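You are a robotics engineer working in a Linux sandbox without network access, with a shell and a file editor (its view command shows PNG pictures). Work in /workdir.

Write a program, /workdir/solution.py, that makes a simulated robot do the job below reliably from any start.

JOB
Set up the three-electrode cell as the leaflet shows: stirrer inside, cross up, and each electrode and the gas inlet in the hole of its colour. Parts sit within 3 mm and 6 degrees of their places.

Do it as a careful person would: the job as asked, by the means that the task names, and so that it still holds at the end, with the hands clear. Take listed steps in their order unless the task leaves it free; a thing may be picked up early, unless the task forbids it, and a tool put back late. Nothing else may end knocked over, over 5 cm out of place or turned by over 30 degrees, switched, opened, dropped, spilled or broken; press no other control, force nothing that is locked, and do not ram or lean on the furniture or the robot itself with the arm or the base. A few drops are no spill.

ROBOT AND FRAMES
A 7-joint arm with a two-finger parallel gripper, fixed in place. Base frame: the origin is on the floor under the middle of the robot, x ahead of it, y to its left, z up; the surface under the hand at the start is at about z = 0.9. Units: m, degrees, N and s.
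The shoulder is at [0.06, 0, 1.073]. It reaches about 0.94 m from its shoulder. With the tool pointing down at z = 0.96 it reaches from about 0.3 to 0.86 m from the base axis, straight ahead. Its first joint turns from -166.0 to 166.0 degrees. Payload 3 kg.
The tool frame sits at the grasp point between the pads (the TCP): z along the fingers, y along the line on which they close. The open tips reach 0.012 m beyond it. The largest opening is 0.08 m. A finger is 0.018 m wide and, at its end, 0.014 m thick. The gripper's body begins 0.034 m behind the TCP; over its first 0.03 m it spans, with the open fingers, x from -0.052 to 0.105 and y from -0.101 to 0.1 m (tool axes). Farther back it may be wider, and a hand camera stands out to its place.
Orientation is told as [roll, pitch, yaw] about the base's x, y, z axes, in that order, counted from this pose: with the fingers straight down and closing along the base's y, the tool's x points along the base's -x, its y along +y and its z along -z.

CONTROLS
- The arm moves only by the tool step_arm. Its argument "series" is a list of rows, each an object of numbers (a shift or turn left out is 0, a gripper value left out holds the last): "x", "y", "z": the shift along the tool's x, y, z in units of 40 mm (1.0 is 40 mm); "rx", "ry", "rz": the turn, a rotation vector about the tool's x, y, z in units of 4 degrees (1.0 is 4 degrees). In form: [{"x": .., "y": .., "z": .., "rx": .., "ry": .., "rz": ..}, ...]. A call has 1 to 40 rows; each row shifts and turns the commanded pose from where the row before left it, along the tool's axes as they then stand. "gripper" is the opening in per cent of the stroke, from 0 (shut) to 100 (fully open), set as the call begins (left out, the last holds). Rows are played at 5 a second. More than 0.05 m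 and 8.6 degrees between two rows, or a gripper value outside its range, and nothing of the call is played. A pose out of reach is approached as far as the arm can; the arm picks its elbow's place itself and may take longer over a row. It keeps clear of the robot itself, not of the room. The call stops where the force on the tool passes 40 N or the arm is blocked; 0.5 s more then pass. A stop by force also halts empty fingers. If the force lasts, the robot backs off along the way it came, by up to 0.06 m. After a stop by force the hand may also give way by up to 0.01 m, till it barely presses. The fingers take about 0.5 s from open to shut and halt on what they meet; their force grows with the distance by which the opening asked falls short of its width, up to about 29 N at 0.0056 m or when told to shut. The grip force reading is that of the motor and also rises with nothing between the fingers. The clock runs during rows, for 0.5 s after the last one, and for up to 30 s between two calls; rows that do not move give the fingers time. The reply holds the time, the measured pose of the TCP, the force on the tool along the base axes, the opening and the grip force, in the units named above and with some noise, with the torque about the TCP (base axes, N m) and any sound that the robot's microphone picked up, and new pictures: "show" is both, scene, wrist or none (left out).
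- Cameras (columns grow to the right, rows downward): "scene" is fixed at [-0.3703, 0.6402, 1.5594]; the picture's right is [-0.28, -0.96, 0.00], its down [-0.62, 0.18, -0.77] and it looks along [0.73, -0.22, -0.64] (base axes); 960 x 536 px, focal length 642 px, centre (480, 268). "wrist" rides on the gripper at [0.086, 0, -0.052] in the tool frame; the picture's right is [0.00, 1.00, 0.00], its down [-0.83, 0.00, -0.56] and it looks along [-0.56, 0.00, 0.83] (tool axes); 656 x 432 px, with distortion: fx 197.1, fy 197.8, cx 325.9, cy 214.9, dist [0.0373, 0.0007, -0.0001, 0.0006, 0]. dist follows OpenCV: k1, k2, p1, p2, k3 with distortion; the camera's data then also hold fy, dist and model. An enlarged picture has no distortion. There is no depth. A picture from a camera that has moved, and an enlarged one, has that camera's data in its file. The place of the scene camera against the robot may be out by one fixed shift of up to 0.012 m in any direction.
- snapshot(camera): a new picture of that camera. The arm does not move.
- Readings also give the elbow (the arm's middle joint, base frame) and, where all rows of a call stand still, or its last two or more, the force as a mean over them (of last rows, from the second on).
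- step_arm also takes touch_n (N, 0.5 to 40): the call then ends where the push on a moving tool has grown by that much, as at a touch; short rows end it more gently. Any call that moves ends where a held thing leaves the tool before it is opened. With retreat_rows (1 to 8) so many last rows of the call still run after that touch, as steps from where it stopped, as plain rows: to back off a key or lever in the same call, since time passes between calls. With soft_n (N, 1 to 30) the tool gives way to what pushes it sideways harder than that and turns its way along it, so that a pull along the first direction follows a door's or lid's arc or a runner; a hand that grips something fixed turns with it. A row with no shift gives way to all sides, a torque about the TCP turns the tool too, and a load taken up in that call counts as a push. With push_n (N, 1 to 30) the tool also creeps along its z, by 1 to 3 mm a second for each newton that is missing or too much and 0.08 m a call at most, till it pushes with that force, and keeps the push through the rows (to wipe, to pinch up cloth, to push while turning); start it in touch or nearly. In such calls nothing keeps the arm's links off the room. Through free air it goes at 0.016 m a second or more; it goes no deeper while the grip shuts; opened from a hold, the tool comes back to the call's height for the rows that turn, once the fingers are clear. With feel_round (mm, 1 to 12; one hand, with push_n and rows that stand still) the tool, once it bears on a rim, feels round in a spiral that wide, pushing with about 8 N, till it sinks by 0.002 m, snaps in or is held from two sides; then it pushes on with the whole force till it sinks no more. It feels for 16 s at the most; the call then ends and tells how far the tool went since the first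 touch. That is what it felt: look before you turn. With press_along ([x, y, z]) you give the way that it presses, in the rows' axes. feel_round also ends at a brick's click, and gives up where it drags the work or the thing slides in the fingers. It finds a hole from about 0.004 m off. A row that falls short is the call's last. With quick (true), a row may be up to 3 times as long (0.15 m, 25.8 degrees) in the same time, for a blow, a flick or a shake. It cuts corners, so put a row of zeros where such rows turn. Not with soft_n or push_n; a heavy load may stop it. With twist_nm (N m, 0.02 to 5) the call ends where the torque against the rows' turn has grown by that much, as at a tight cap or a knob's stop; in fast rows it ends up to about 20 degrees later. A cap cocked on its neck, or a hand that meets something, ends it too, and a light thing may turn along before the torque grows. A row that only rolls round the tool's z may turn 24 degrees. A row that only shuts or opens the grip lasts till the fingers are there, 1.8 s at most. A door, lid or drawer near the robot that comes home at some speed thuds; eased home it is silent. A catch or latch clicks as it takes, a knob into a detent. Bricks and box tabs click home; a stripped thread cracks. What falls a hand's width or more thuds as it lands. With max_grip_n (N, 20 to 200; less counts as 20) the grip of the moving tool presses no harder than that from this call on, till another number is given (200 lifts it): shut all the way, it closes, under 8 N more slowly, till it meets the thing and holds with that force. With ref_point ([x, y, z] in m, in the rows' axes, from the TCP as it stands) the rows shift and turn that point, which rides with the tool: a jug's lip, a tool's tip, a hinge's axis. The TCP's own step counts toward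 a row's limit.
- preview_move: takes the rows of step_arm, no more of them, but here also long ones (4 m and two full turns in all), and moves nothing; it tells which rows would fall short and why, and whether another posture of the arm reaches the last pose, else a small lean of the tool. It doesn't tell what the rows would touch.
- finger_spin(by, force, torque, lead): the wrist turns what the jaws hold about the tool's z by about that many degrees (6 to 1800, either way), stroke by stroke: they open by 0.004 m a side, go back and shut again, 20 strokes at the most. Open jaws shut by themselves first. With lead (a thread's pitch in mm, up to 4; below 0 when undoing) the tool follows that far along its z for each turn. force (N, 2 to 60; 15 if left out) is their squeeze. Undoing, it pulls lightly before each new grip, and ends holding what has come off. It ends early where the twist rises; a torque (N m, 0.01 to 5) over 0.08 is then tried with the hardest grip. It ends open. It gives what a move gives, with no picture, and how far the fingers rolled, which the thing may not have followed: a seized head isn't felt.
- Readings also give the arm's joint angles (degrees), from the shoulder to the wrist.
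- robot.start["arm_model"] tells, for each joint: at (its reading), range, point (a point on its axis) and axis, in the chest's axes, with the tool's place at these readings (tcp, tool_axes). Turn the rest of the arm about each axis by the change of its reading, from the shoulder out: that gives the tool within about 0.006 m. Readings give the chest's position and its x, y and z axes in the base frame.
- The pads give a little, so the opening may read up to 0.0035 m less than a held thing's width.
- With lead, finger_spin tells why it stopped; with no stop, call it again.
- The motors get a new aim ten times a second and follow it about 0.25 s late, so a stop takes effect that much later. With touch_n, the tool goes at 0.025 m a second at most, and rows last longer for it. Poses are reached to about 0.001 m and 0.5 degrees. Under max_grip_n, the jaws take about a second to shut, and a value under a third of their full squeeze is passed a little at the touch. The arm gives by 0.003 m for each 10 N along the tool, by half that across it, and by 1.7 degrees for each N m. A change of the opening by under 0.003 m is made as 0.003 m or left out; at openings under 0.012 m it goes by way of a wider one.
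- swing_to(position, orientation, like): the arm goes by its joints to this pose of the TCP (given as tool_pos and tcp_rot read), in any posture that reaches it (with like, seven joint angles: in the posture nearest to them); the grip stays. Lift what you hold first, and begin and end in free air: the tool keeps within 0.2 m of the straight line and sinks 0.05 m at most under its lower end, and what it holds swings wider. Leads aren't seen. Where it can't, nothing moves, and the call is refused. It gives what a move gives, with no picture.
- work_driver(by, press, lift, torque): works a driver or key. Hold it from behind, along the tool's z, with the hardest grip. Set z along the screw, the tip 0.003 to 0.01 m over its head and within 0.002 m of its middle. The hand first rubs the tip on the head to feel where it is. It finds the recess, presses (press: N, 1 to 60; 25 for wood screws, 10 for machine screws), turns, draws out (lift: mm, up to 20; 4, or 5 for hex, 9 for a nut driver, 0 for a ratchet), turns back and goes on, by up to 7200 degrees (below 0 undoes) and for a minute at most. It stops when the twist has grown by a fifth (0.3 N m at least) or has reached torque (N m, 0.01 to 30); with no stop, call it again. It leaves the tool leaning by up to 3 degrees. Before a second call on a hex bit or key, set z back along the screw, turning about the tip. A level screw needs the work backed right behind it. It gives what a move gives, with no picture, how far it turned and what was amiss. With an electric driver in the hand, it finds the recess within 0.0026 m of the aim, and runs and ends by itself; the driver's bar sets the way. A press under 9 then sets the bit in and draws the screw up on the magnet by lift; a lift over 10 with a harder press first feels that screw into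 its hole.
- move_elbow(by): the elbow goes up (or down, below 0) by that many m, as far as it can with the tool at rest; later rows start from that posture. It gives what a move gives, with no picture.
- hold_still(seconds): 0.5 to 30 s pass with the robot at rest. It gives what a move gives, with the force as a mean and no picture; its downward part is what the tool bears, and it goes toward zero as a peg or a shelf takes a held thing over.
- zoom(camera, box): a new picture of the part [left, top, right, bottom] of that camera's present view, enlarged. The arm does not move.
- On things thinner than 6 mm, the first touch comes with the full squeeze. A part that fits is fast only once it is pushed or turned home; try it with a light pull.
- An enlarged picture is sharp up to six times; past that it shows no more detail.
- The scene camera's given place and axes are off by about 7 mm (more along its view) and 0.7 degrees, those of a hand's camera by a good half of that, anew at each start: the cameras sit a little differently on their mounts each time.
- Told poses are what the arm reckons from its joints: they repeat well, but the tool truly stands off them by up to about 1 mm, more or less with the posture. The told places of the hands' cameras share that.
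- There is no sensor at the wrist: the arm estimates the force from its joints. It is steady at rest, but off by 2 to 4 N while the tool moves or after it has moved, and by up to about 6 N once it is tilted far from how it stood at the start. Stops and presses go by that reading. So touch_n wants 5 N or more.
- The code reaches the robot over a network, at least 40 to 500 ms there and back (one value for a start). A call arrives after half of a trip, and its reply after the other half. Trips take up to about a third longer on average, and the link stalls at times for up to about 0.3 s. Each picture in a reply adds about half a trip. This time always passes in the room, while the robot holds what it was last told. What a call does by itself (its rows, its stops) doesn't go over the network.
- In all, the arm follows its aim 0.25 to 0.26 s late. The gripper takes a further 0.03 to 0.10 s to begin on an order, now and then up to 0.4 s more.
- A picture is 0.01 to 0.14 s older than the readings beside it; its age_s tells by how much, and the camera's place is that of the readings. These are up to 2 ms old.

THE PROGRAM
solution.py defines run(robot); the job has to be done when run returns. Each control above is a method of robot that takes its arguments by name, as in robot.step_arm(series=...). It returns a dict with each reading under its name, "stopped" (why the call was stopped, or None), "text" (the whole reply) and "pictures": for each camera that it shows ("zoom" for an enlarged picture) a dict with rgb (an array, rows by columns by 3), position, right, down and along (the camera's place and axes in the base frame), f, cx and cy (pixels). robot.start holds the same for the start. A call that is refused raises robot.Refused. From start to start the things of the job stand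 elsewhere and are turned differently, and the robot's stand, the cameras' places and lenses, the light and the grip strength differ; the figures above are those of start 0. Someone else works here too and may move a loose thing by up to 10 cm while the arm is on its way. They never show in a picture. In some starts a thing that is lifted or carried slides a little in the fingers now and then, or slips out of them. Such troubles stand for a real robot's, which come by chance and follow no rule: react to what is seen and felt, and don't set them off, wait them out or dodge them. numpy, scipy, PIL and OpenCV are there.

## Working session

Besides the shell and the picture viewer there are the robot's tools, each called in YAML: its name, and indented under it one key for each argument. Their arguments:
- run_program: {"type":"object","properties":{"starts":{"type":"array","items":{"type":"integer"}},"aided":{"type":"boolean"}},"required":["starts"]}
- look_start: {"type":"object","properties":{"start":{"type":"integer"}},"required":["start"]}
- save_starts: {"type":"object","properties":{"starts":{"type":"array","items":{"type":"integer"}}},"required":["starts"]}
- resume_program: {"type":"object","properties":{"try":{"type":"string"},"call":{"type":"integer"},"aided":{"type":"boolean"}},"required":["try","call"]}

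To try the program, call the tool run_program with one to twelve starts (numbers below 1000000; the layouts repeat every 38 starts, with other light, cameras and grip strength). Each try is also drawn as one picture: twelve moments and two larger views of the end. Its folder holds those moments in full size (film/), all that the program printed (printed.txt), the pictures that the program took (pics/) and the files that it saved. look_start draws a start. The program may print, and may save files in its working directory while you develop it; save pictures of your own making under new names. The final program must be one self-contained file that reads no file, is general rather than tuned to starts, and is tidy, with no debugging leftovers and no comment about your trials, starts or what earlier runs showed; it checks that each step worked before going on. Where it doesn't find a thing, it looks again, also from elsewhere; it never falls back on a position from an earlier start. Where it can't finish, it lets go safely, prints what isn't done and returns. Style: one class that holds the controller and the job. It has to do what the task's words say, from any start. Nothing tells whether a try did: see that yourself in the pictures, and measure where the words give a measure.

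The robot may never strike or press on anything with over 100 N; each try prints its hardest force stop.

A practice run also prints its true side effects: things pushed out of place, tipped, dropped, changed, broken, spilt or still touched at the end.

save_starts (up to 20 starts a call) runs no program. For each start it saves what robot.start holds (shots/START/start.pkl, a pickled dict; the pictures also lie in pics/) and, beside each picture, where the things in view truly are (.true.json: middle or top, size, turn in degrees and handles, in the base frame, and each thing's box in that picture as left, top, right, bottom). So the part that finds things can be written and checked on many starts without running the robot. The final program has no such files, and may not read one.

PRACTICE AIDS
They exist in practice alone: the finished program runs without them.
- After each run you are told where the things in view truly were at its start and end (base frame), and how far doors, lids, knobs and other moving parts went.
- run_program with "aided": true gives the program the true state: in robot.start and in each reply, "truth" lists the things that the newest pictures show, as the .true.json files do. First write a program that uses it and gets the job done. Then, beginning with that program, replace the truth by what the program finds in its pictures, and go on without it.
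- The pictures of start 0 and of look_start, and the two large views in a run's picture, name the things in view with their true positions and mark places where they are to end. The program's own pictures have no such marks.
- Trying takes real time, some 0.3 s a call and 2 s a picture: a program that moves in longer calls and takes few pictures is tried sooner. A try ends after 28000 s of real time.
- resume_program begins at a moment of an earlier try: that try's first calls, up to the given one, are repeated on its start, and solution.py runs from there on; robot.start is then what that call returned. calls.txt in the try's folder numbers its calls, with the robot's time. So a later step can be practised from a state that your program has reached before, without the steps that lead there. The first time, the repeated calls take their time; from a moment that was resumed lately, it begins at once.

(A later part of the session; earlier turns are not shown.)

```bash
cd /workdir && cat dev/a_head.py dev/b_init.py dev/c_see.py
```

```text
"""Sets up the three-electrode cell as the leaflet shows.

Lengths are in mm and angles in degrees; a pose is a 4 x 4 matrix. Every thing is found and measured
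with the wrist camera, by fitting the outlines of its known shape to the edges in the pictures.
"""
import itertools

import cv2
import numpy as np
from numpy.linalg import inv, norm
from scipy.ndimage import gaussian_filter1d, uniform_filter1d
from scipy.optimize import minimize
from scipy.spatial.transform import Rotation

BENCH_Z = 900.0
WRIST_REACH = 714.0
SHOULDER = np.array([60.0, 0.0, 1073.0])
FINGERS_DOWN = np.diag([-1.0, 1.0, -1.0, 1.0])

# Frames: the stand's lies under the middle of its ring with y towards the rod, the lid's under its
# plug with y towards the tab, an electrode's under its cap, the leaflet's in its printed face.
PLATE_TOP, GLASS_FLOOR, LID_SEAT, LID_TOP = 30.0, 4.0, 83.0, 19.0
HOLDER_TOP, LID_REST_TOP, LID_REST_SIZE, SHAFT = 60.0, 6.0, (84.0, 150.0), 46.0
HOLES = {"yellow": (12, 12), "blue": (-12, 12), "red": (12, -12), "green": (-12, -12)}
STEPS = {"glass": "stand", "stirrer": "glass", "lid": "stirrer", **dict.fromkeys(HOLES, "lid")}
TITLES = {"stand": "stand", "glass": "glass", "stirrer": "stirrer", "lid": "lid", "yellow": "gas inlet",
          "blue": "reference electrode", "red": "counter electrode", "green": "working electrode"}

# Solids as (half width, half depth, corner radius, y of the middle, lowest z, highest z).
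ELECTRODE = ((0, 0, 6, 0, 0, 24), (0, 0, 2.5, 0, 24, 34), (0, 0, 3, 0, -SHAFT, 0))
SOLIDS = {
    "stand": ((62, 65, 0, 7, 0, 28), (0, 0, 35.2, 0, 28, 44), (0, 0, 4, 50, 28, 114)),
    "glass": ((0, 0, 29, 0, 0, 60),),
    "stirrer": ((0, 0, 11, 0, 0, 13),),
    "lid": ((0, 0, 29.5, 0, 0, 19), (8.5, 15, 0, 44, 7, 19)),
    "holder": ((88, 34, 0, 0, 0, 10), (84, 17, 0, 0, 0, 60)),
    "leaflet": ((214, 156, 0, 152, -200, 5),),
    **{colour: ELECTRODE for colour in HOLES},
}

# Brightness of the leaflet's face in squares of 20 mm, from its top row down.
LEAFLET_LEAN = 62.0
LEAFLET_PRINT = (
    "878887777878899999999", "899987899778998789988", "999988999889987889888",
    "999899977998778998799", "985689966886666897699", "955538766675665786668",
    "843368655775776665568", "998798987886666788788", "788887888889999877778",
    "998898988989769844546", "998899966988557833535", "997788866885443634535",
    "966568655573334734535", "865578655688757833335", "887788877778888777777",
)

# For each kind of outline, the mix of red, green and blue that is higher on its left side.
MIXES = {
    "light": (1 / 3, 1 / 3, 1 / 3), "dark": (-1 / 3, -1 / 3, -1 / 3),
    "either": (1 / 3, 1 / 3, 1 / 3), "line": (1 / 3, 1 / 3, 1 / 3),
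    "red": (1, -0.5, -0.5), "green": (-0.7, 1, -0.3), "blue": (-0.7, -0.3, 1), "yellow": (0.6, 0.4, -1),
}
HUES = {"red": 0, "yellow": 46, "green": 135, "blue": 220}

# The share of a thing's outlines that has to lie on edges for it to count as seen.
LEAST_SHARE = {"stand": 0.5, "glass": 0.42, "stirrer": 0.6, "lid": 0.5, **dict.fromkeys(HOLES, 0.5)}

# Places to look for the stand from, as (angle aside, distance from the shoulder).
LOOKOUTS = ((0, 400), (0, 330), (25, 370), (-25, 370), (55, 400), (-55, 400))

# Where a thing may be, as (height over the bench, lying): first as it is laid out, then after a fall.
LEVELS = {
    "stand": ((0, False),),
    "glass": ((0, False), (PLATE_TOP, False), (0, True), (PLATE_TOP, True)),
    "stirrer": ((0, False), (PLATE_TOP + GLASS_FLOOR, False), (PLATE_TOP, False)),
    "lid": ((0, False), (LID_SEAT, False), (PLATE_TOP, False)),
    **dict.fromkeys(HOLES, ((HOLDER_TOP, False), (LID_SEAT + LID_TOP, False),
                            *((floor, True) for floor in (0, PLATE_TOP, HOLDER_TOP)),
                            *((floor + SHAFT, False) for floor in (0, PLATE_TOP, HOLDER_TOP, LID_SEAT + LID_TOP)))),
}

# How a fallen stirrer may lie, as (lean, spin): cross up, on its rim, on its rim and two ribs, or cross down.
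TUMBLES = ((0, 0), *((90, spin) for spin in range(0, 90, 15)), (120, 45), (180, 0))
# The lean of an electrode on a level floor, with its tip down and flat on its cap.
LYING_LEANS = (86.5, 90.0)

# For each part: height of the finger tips in its frame, its width between the pads, the opening
# before the grip, the opening that lets it go, and how far above its place it first meets anything.
GRIPS = {
    "glass": (38.0, 57.4, 80, 72, 15),
    "stirrer": (9.3, 15.4, 30, 19.4, 32),
    "lid": (8.5, 58.4, 80, 70, 25),
    **{colour: (4.0, 11.2, 30, 20, SHAFT) for colour in HOLES},
}
# How far the fingers may slant from a part's axis when they take it, and when they put it in its place.
SLANTS = {"glass": (52, 54), "stirrer": (45, 8), "lid": (45, 33), **dict.fromkeys(HOLES, (52, 57))}
# The point of a part that first meets its seat, where that is not the middle of its foot.
LEADS = {"lid": (0, 50, 7), **dict.fromkeys(HOLES, (0, 0, -SHAFT))}
HOVERS = {"glass": 95.0, "stirrer": 65.0, "lid": 48.0}
STIRRER_FALL = 29.5
HOVER = 70.0
TOUCH_N = 7.0
TRIES = 16


def frame(place=(0, 0, 0), yaw=0.0, turn=(0, 0, 0)):
    """The pose at a place, turned by yaw about z and then by the rotation vector turn."""
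    pose = np.eye(4)
    spin = Rotation.from_rotvec([turn, (0, 0, yaw)], degrees=True).as_matrix()
    pose[:3, :3], pose[:3, 3] = spin[0] @ spin[1], place
    return pose


def apply(pose, points):
    return np.asarray(points, float) @ pose[:3, :3].T + pose[:3, 3]


def shifted(pose, shift):
    return frame(shift) @ pose


def turn_of(pose):
    return Rotation.from_matrix(pose[:3, :3]).as_rotvec(degrees=True)


def bearing(vector):
    return float(np.degrees(np.arctan2(vector[1], vector[0])))


def heading(angle):
    return np.array([np.cos(np.radians(angle)), np.sin(np.radians(angle)), 0.0])


def lean_of(pose):
    return float(np.degrees(np.arccos(np.clip(pose[2, 2], -1, 1))))


def middle_of(name, pose):
    return apply(pose, (0, 0, SOLIDS[name][0][5] / 2))


def is_lying(pose):
    return 45 < lean_of(pose) < 150


def is_leaning(name, pose):
    return name == "stirrer" and lean_of(pose) > 12


def is_tumbled(name, pose):
    return name == "stirrer" and lean_of(pose) > 45


def half_height(name, pose):
    _, _, radius, _, _, high = SOLIDS[name][0]
    return radius if is_lying(pose) else high / 2


def laid(name, place, yaw, lean=90.0, spin=0.0):
    """The pose of a part that lies with its middle over a place and its top leaning towards yaw."""
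    attitude = frame(yaw=yaw) @ frame(turn=(0, lean, 0)) @ frame((0, 0, -SOLIDS[name][0][5] / 2), spin)
    return shifted(attitude, np.add(place, (0, 0, half_height(name, attitude))))


def tipped(name, pose, lean, way):
    """An upright part at the yaw of a pose, tipped by lean about the middle of its top."""
    top = np.array([0, 0, SOLIDS[name][0][5]])
    return frame(apply(pose, top), bearing(pose[:3, 0]), lean * heading(way)) @ frame(-top)


def shape_of(name, pose):
    return "lying " + name if name in ("glass", *HOLES) and is_lying(pose) else name


def arc(radius, z, first=0.0, last=360.0, middle=(0, 0), count=48):
    angles = np.radians(first + (last - first) * (np.arange(count) + 0.5) / count)
    return np.c_[radius * np.cos(angles), radius * np.sin(angles), 0 * angles] + (*middle, z)


def line(start, end, count=16):
    return np.linspace(np.array(start, float), np.array(end, float), count)


def skin(x, y, z, pitch):
    """Points all over the surface of the box with these ranges."""
    ticks = [np.linspace(low, high, int(np.ceil((high - low) / pitch)) + 1) for low, high in (x, y, z)]
    points = np.stack(np.meshgrid(*ticks), axis=-1).reshape(-1, 3)
    return points[((points == points.min(0)) | (points == points.max(0))).any(1)]


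class CellBuilder:
    """The controller of the arm and the job of setting up the cell."""

    def __init__(self, robot):
        self.robot = robot
        self.tool, self.gap, self.squeeze = np.eye(4), 80.0, 0.0
        self.read(robot.start)
        self.lens = robot.start["pictures"]["wrist"]
        camera = np.eye(4)
        axes = np.column_stack([self.lens[axis] for axis in ("right", "down", "along")])
        camera[:3, :3] = Rotation.from_matrix(axes).as_matrix()
        camera[:3, 3] = 1000 * np.array(self.lens["position"])
        self.mount = inv(self.tool) @ camera
        self.finger = np.concatenate([skin((-9, 9), (0, 14), (-6, 12), 4.5),
                                      skin((-10, 10), (3, 20), (-15, -8), 7),
                                      skin((-10.5, 10.5), (3, 27), (-34, -20), 7)])
        self.body = np.concatenate([skin((-22, 22), (-101, 101), (-50, -34), 9),
                                    skin((-32, 32), (-103, 103), (-100, -58), 22),
                                    skin((-52, -28), (-20, 20), (-83, -46), 12),
                                    skin((75, 111), (-14, 14), (-82, -46), 10),
                                    *(arc(radius, z, count=20) for radius, z in
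                                      ((90, -115), (90, -150), (50, -200), (50, -250), (50, -295)))])
        self.white = None
        self.bench, self.rest = BENCH_Z, None
        self.calibrated, self.lookouts = False, itertools.cycle(LOOKOUTS)
        self.poses, self.slots, self.feet, self.overview, self.phantoms, self.done = {}, {}, [], [], [], []
        self.held, self.held_width, self.in_hand, self.sight_error = None, 0.0, np.eye(4), np.eye(4)
        self.picked_from, self.handled = np.eye(4), set()

    # ------------------------------------------------------------------ pictures

    def picture(self, low=(0, 0), high=(1, 1)):
        """An undistorted view of a part of the wrist camera's field, given in shares of it."""
        size = np.array(self.lens["rgb"].shape[1::-1], float)
        box = [float(value) for value in (*(size * low), *(size * high))]
        return self.develop(self.robot.zoom(camera="wrist", box=box)["pictures"]["zoom"])

    def picture_of(self, pose, half, low, high):
        """An enlarged view that takes in a cylinder round the z axis of a pose."""
        points = np.concatenate([arc(half, z, count=12) for z in (low, high)])
        rays = apply(inv(self.tool @ self.mount) @ pose, points)
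        rays = rays[:, :2] / np.maximum(rays[:, 2:], 1.0)
        rays *= 1 + self.lens["dist"][0] * np.minimum((rays ** 2).sum(1, keepdims=True), 4)
        pixels = rays * self.lens["f"] + (self.lens["cx"], self.lens["cy"])
        shares = np.clip(pixels / self.lens["rgb"].shape[1::-1], 0, 1)
        span = np.clip(1.08 * np.ptp(shares, axis=0).max(), 0.2, 1)
        corner = np.clip((shares.min(0) + shares.max(0) - span) / 2, 0, 1 - span)
        return self.picture(corner, corner + span)

    def develop(self, shot):
        """Turns a picture into a view, in whose colours the bench is about (1, 1, 1)."""
        rgb = cv2.GaussianBlur(np.asarray(shot["rgb"], np.float32), (0, 0), 0.8)
        if self.white is None:
            grey = rgb.mean(2)
            self.white = np.median(rgb[grey >= np.percentile(grey, 60)], axis=0)
        rgb /= self.white
        rgb /= np.percentile(rgb.mean(2), 88)
        lens = np.array([[shot["f"], 0, shot["cx"] - 0.5], [0, shot["f"], shot["cy"] - 0.5], [0, 0, 1]])
        free = np.ones(rgb.shape[:2], np.float32)
        hand = apply(inv(self.mount), self.hand_points(self.gap))
        for point in hand[(hand[:, 2] > 25) & (norm(hand[:, :2], axis=1) < 3 * hand[:, 2])]:
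            middle = (lens @ point / point[2])[:2].astype(int)
            cv2.circle(free, tuple(middle.tolist()), int(4.5 * shot["f"] / point[2]), 0, -1)
        return {"rgb": rgb, "free": free, "lens": lens, "tool": self.tool.copy()}

    def eye(self, view):
        return (view["tool"] @ self.mount)[:3, 3]

    def project(self, view, points, mount=None):
        camera = view["tool"] @ (self.mount if mount is None else mount)
        rays = (points - camera[:3, 3]) @ camera[:3, :3] @ view["lens"].T
        return rays[..., :2] / np.maximum(rays[..., 2:], 1.0)

    def top_view(self, view, z, middle, half, step=1.0):
        """The level z as seen from above (x to the right, y downward), and where it is in view."""
        size = (int(2 * half / step) + 1,) * 2
        camera = view["tool"] @ self.mount
        corner = np.array([middle[0] - half, middle[1] - half, z]) - camera[:3, 3]
        warp = view["lens"] @ camera[:3, :3].T @ np.c_[(step, 0, 0), (0, step, 0), corner]
        shrink = step * view["lens"][0, 0] / norm(corner + (half, half, 0))
        source = cv2.GaussianBlur(view["rgb"], (0, 0), max(shrink / 2.5, 0.1))
        flags = cv2.WARP_INVERSE_MAP | cv2.INTER_LINEAR
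        return (cv2.warpPerspective(source, warp, size, flags=flags, borderMode=cv2.BORDER_REPLICATE),
                cv2.warpPerspective(view["free"], warp, size, flags=flags) > 0.99)

    # ------------------------------------------------------------------ fitting shapes to edges

    @staticmethod
    def outlines(name, eye):
        """The outlines of a thing, in its own frame, as (kind, points[, which of them show])."""
        near = bearing(eye)

        def sides(kind, radius, low, high):
            swing = np.degrees(np.arccos(min(radius / max(norm(eye[:2]), 1e-6), 1.0)))
            right, left = radius * heading(near + swing), radius * heading(near - swing)
            return [(kind, line(right + (0, 0, low), right + (0, 0, high))),
                    (kind, line(left + (0, 0, high), left + (0, 0, low)))]

        def through(points, radius, z):
            crossing = points + (eye - points) * (z - points[:, 2:]) / (eye[2] - points[:, 2:])
            return norm(crossing[:, :2], axis=1) < radius

        if name == "stand":
            floor, lip = arc(29.3, PLATE_TOP), arc(29.2, 41.7)
            found = [("light", floor, through(floor, 28.4, 41.7)),
                     ("light", lip, through(lip, 28.5, PLATE_TOP))]
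            corners = np.array([(61.5, -57.5, 28), (61.5, 71.4, 28), (-61.5, 71.4, 28), (-61.5, -57.5, 28)])
            return found + [("dark", line(start, end, 28)[3:-3])
                            for start, end in zip(corners, np.roll(corners, -1, axis=0))
                            if np.cross(end - start, eye - start)[2] > 0]
        if name == "glass":
            return [("line", arc(29.1, 22.6)), ("line", arc(29.1, 40.8)),
                    ("either", arc(28.9, 59, near + 90, near + 270, count=24)),
                    ("either", arc(26.4, 59, near - 70, near + 70, count=20)),
                    ("either", arc(28.9, 1.6, near - 70, near + 70, count=20)), *sides("either", 28.7, 4, 56)]
        if name == "lying glass":
            arcs = (("line", 29.1, 22.6, 0), ("line", 29.1, 40.8, 0),
                    ("either", 28.9, 1.4, 180 * (eye[2] < 0)), ("either", 28.9, 59.5, 180 * (eye[2] > 60)))
            return [*((kind, arc(radius, z, near + far - 70, near + far + 70, count=28))
                      for kind, radius, z, far in arcs), *sides("either", 28.9, 4, 56)]
        if name == "seated glass":
< truncated lines 306-453 >
...2 * border + 1, 2 * border + 1), complex)
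        for kernel, pose in zip(kernels, poses):
            for _, points, *shows in self.outlines("lying " + name, apply(inv(pose), eye)):
                rays = apply(pose, points) - eye
                flat = (eye + rays * (middle[2] - eye[2]) / rays[:, 2:] - middle)[:, :2] / step
                cells = np.int32(np.clip(flat[:, ::-1] + border + 0.5, 0, 2 * border))
                kernel[tuple(cells.T)] = -np.exp(2j * np.angle(np.gradient(flat @ (1, 1j)))) * np.all(shows, 0)
        return kernels

    def guess_stand(self, view, z, middle, half):
        """The stand shows as a dark square."""
        rgb, seen = self.top_view(view, z + PLATE_TOP, middle, half + 100, 2.0)
        dark = np.float32((rgb.mean(2) < 0.47) & seen)
        radius = np.hypot(*np.mgrid[-100:101:2, -100:101:2])
        plate, around = (radius > 37) & (radius < 55), (radius > 90) & (radius < 100)
        score = cv2.filter2D(dark, -1, plate / plate.sum() - 0.5 * around / around.sum())[50:-50, 50:-50]
        for place, (row, column) in self.peaks(cv2.GaussianBlur(score, (0, 0), 2), middle, half, 0.55, 50):
            rim = arc(73, 0)[:, :2]
            corners = dark[tuple(np.int32(rim[:, ::-1] / 2 + (row + 50, column + 50)).T)]
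            yaw = np.angle((corners * (rim @ (1, 1j)) ** 4).sum(), deg=True) / 4 + 45
            for quarter in range(0, 360, 90):
                if "stand" not in self.poses or heading(yaw + quarter) @ self.poses["stand"][:3, 0] > 0.7:
                    yield frame((*place, z), yaw + quarter)

    def guess_glass(self, view, z, middle, half):
        """The glass shows as a stack of circles."""
        x, y = np.mgrid[-33:34, -33:34][::-1]
        score = 0.0
        for height, radius in ((0, 29), (22, 29), (40, 29), (60, 29), (60, 26.4)):
            ring = np.exp(-(np.hypot(x, y) - radius) ** 2 / 2 + 2j * np.arctan2(y, x))
            score = score + self.edge_match(view, z + height, middle, half, [ring])[0] / 5
        for place, _ in self.peaks(score, middle, half, 0.22, 20):
            yield frame((*place, z))

    def guess_lying_glass(self, view, z, middle, half):
        """A lying glass looks different from place to place, so its outlines are matched tile by tile."""
        eye, yaws, count = self.eye(view), range(0, 180, 10), int(half / 50) + 1
        ticks, found = half * ((2 * np.arange(count) + 1) / count - 1), []
        for tile in middle[:2] + list(itertools.product(ticks, ticks)):
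            if norm(tile - eye[:2]) < 1.5 * (eye[2] - z) and self.top_view(view, z + 29, tile, 50, 10)[1].any():
                poses = [laid("glass", (*tile, z), yaw) for yaw in yaws]
                kernels = self.outline_kernels("glass", poses, eye, (*tile, z + 29), 80)
                scores = self.edge_match(view, z + 29, tile, 50, kernels)
                for place, (row, column) in self.peaks(scores.max(0), tile, 50, 0.3, 6):
                    found.append((scores[:, row, column].max(), *place, yaws[scores[:, row, column].argmax()]))
        for (_, x, y, yaw), flip in itertools.product(sorted(found)[-40:], (0, 180)):
            yield laid("glass", (x, y, z), yaw + flip)

    def guess_stirrer(self, view, z, middle, half):
        """The stirrer shows as a light cross."""
        rgb, seen = self.top_view(view, z + 13, middle, half + 12, 0.75)
        grey, yaws, scores = rgb.mean(2), range(0, 90, 15), []
        x, y = 0.75 * np.mgrid[-16:17, -16:17][::-1]
        disc = np.float32(np.hypot(x, y) < 9.5)
        disc /= disc.sum()
        variance = cv2.filter2D(grey * grey, -1, disc) - cv2.filter2D(grey, -1, disc) ** 2
        for yaw in yaws:
            turned = (x + 1j * y) * np.exp(-1j * np.radians(yaw))
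            cross = np.clip(2.5 - np.minimum(abs(turned.real), abs(turned.imag)), 0, 1.5)
            cross -= (cross * disc).sum()
            scores.append(cv2.filter2D(grey, -1, cross * disc / np.sqrt((cross ** 2 * disc).sum())))
        score = (np.max(scores, axis=0) * seen / np.sqrt(np.abs(variance) + 0.02 ** 2))[16:-16, 16:-16]
        for place, (row, column) in self.peaks(np.float32(score), middle, half, 0.36, 5):
            yield frame((*place, z), yaws[np.argmax([s[row + 16, column + 16] for s in scores])])

    def guess_lid(self, view, z, middle, half):
        """The lid shows as coloured rings at the right distances from each other."""
        rings = [(complex(*HOLES[colour]), complex(*place)) for colour in HOLES
                 for place, _ in self.blobs(view, z + LID_TOP, middle, half + 28, colour)]
        found = []
        for (hole_a, ring_a), (hole_b, ring_b) in itertools.combinations(rings, 2):
            turn = (ring_a - ring_b) / (hole_a - hole_b) if hole_a != hole_b else 0
            origin = ring_a - turn * hole_a
            support = sum(abs(origin + turn * hole - ring) < 5 for hole, ring in rings)
            if 0.8 < abs(turn) < 1.25 and support >= 2 and all(abs(origin - old) > 10 for old in found):
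                found.append(origin)
                yield frame((origin.real, origin.imag, z), np.angle(turn, deg=True))

    def guesses(self, name, view, z, lying, middle, half):
        """Rough poses of a thing that stands or lies at the level z, within half of a middle."""
        if name not in HOLES:
            return list(getattr(self, f"guess_{'lying_' * lying}{name}")(view, z, middle, half))
        blobs = self.blobs(view, z + (6 if lying else 12), middle, half + 20, name)
        if lying:
            return [laid(name, (*place, z), yaw + turn) for place, yaw in blobs
                    for turn in (0, -8, 8, -16, 16, 180, 172, 188, 164, 196)]
        return [frame((*place, z)) for place, _ in blobs]

    def plausible(self, name, pose, view):
        """False for the leaflet's drawings, for hidden, empty or far places and for what would hang in the air."""
        place, eye = middle_of(name, pose), self.eye(view)
        if "leaflet" in self.poses:
            far, near = apply(inv(self.poses["leaflet"]), [place, eye])
            crossing = near + (far - near) * near[2] / (near[2] - far[2])
            if far[2] < 6 and abs(crossing[0]) < 210 and crossing[1] < 305:
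                return False
        foot = place - (0, 0, half_height(name, pose))
        if name in HOLES and name in self.handled and not is_lying(pose):
            ends = np.array([foot, foot - (0, 0, SHAFT)])
            if (min(*self.distances(ends, (name,)), ends[1, 2] - self.bench) > 6
                    or self.distances(line(place, eye, 80), (name,)).min() == 0):
                return False
        elif foot[2] < self.bench + 15:
            hiding = {"stand", "lid"} if name == "glass" else {"stand"} - {name}
            if self.distances(line(foot, eye, 80), set(self.poses) - hiding).min() == 0:
                return False
        elif name in self.handled and self.distances(foot[None], (name,))[0] > 6:
            return False
        if is_lying(pose) and self.distances(place[None], (name,))[0] == 0:
            return False
        if name == "stirrer" and name in self.handled and norm((pose - self.place_of(name))[:3, 3]) > 20:
            if self.distances(line(place, eye, 80), (name,)).min() < 2:
                return False
        if name in self.handled and not is_lying(pose) and self.within_work([place])[0] < -180:
            return False
        return (norm(place[:2] - SHOULDER[:2]) < 1020
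                and all(other != name or norm(place - empty) > 15 for other, empty in self.phantoms))

    def best_fit(self, name, candidates):
        """Of pairs of a view and a rough pose, the pose that fits its view best, or None.

        A stirrer that fits poorly may lie on the lid's rest, or lean on its edge.
        """
        fits = []
        for view, guess in candidates:
            if self.plausible(name, guess, view):
                turns = name in ("stand", "stirrer") or is_lying(guess)
                spread = (6, 6, 4, 4, 4, 10) if name == "lid" else (6, 6, 0, 0, 0, 10 * turns)
                for reach in (3, 9) if name == "stand" else (3,):
                    pose, share, _ = self.fit(shape_of(name, guess), guess, [view], spread, reach)
                    fits.append((share, pose, view))
        fits.sort(key=lambda fit: -fit[0])
        if name == "stirrer" and fits and fits[0][0] < 0.85:
            for (_, pose, view), way in itertools.product(fits[:4], range(0, 361, 60)):
                if pose[2, 3] < self.bench + 15:
                    guess = tipped(name, pose, 22 * (way > 0), way)
                    pose, share, _ = self.fit(name, guess, [view], (6, 6, 4, 8, 8, 10), 3)
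                    fits.append((share - 0.06, pose, view))
        share, pose, _ = max(fits, key=lambda fit: fit[0], default=(0, None, None))
        return pose if share > LEAST_SHARE[name] else None

    def spot(self, name, views, levels, middle, half):
        """The pose of a thing, on one of the levels, in whichever of the views shows it best; or None."""
        candidates = [(view, guess) for view in views for height, lying in levels
                      for guess in self.guesses(name, view, self.bench + height, lying, middle, half)]
        return self.best_fit(name, candidates)

    def follow(self, name, views, half):
        """The pose of a known thing if the views show it within half of where it was, else None."""
        old = self.poses[name]
        middle = middle_of(name, old)
        z = middle[2] - half_height(name, old)
        if is_tumbled(name, old):
            old = frame((*middle[:2], z))
        near = [(view, guess) for view in views * (name != "stand")
                for guess in self.guesses(name, view, z, is_lying(old), middle, half)]
        return self.best_fit(name, [(view, old) for view in views] + near)

    def spot_speck(self, views, middle, half):
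        """A stand-in pose for a tumbled stirrer: a small, light patch of edges on bare ground; or None."""
        radius = np.hypot(*np.mgrid[-27:28, -27:28])
        core, disc, around = (mask / mask.sum() for mask in (radius < 10, radius < 13, abs(radius - 22.5) < 4.5))
        best, best_score = None, 0.65
        for view, z in itertools.product(views, (self.bench, self.bench + PLATE_TOP)):
            rgb, seen = self.top_view(view, z + 9, middle, half)
            maps = self.edge_maps(rgb, seen, True)
            edges, cosine, sine = (cv2.filter2D(part, -1, disc) for part in maps)
            clutter = cv2.filter2D(np.maximum(maps[0], ~seen), -1, around)
            lightness = np.minimum(cv2.filter2D(rgb.min(2), -1, core) / 0.65, 1)
            score = (1.3 * edges - 0.3 * np.hypot(cosine, sine) - 0.7 * clutter) * lightness
            for place, index in self.peaks(score, middle, half, best_score, 12):
                if self.plausible("stirrer", frame((*place, z)), view):
                    best, best_score = frame((*place, z)), score[index]
                    break
        return best

    def match_tumbled(self, views, place):
        """The pose near a place in which a fallen stirrer's outlines match all the views best, or None."""
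        best, best_score = None, 0.35
        for height in (0, LID_REST_TOP, PLATE_TOP):
            foot = np.array([*place[:2], self.bench + height])
            poses = [laid("stirrer", foot, yaw, *tumble) for tumble in TUMBLES for yaw in range(0, 360, 15)]
            middle, scores = foot + (0, 0, 9), 0.0
            for view in views:
                kernels = self.outline_kernels("stirrer", poses, self.eye(view), middle, 44, 0.5)
                scores = scores + self.edge_match(view, middle[2], middle, 20, kernels, 0.5, True) / len(views)
            index, row, column = np.unravel_index(scores.argmax(), scores.shape)
            if scores.max() > best_score:
                best, best_score = shifted(poses[index], (column / 2 - 20, row / 2 - 20, 0)), scores.max()
        if best is None:
            return None
        pose, share, _ = self.fit("lying stirrer", best, views, (2, 2, 1, 0, 0, 6), 1.5)
        return pose if share > 0.25 else None

    def find_rest(self, views, middle):
        """Takes the pose and size of the lid's rest, a low grey plate, from the views if they show it."""
        grey = np.zeros((441, 441), np.uint8)
        for view in views:
            rgb, seen = self.top_view(view, self.bench + LID_REST_TOP, middle, 440, 2.0)
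            grey |= seen & (np.abs(rgb.mean(2) - 0.55) < 0.13)
        grey = cv2.morphologyEx(grey, cv2.MORPH_OPEN, np.ones((7, 7), np.uint8))
        for contour in cv2.findContours(grey, cv2.RETR_EXTERNAL, cv2.CHAIN_APPROX_SIMPLE)[0]:
            place, size, yaw = cv2.minAreaRect(np.float32(2 * contour + middle[:2] - 440))
            pose = frame((*place, self.bench), yaw)
            if (np.abs(np.sort(size) - LID_REST_SIZE).max() < 12 and cv2.contourArea(contour) > 1500
                    and self.distances(pose[None, :3, 3], STEPS)[0] > 30):
                self.rest = pose, np.array(size)

    def find_leaflet(self, view, middle):
        """Takes the leaflet's pose from where its print matches the view best; returns whether it matches."""
        shades = np.array([[float(digit) for digit in row] for row in LEAFLET_PRINT]).ravel()
        x, y = np.meshgrid(np.arange(-200, 201, 20), np.arange(290, 0, -20))
        face = apply(frame(turn=(LEAFLET_LEAN, 0, 0)), np.c_[x.ravel(), y.ravel(), 0 * x.ravel()]) + (-2, 2.5, 0)
        grey = cv2.GaussianBlur(view["rgb"].mean(2), (0, 0), 3)
        layers = np.dstack([grey, view["free"]])

        def match(places, yaw):
            feet = np.c_[places, np.full(len(places), self.bench)]
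            pixels = np.float32(self.project(view, apply(frame(yaw=yaw), face) + feet[:, None]))
            seen, weight = cv2.split(cv2.remap(layers, pixels[..., 0], pixels[..., 1], cv2.INTER_LINEAR))
            total = weight.sum(1, keepdims=True) + 1e-6
            a, b = (part - (part * weight).sum(1, keepdims=True) / total for part in (seen, shades))
            alike = (a * b * weight).sum(1) / np.sqrt((a * a * weight).sum(1) * (b * b * weight).sum(1) + 1e-6)
            return alike * np.minimum(total[:, 0] / 180, 1)

        places = middle[:2] + np.mgrid[-330:331:15, -330:331:15].reshape(2, -1).T
        yaws = bearing(middle - SHOULDER) - 90 + np.arange(-70, 71, 5)
        scores = np.array([match(places, yaw) for yaw in yaws])
        row, column = np.unravel_index(scores.argmax(), scores.shape)
        first = np.array([*places[column], yaws[row]])
        result = minimize(lambda v: -match(v[None, :2], v[2])[0], first, method="Nelder-Mead",
                          options={"initial_simplex": first + np.r_[np.zeros((1, 3)), np.diag((8, 8, 3))],
                                   "xatol": 0.3})
        if -result.fun <= 0.65:
            return False
        self.poses["leaflet"] = frame((*result.x[:2], self.bench), result.x[2]) @ frame(turn=(LEAFLET_LEAN, 0, 0))
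        return True
```

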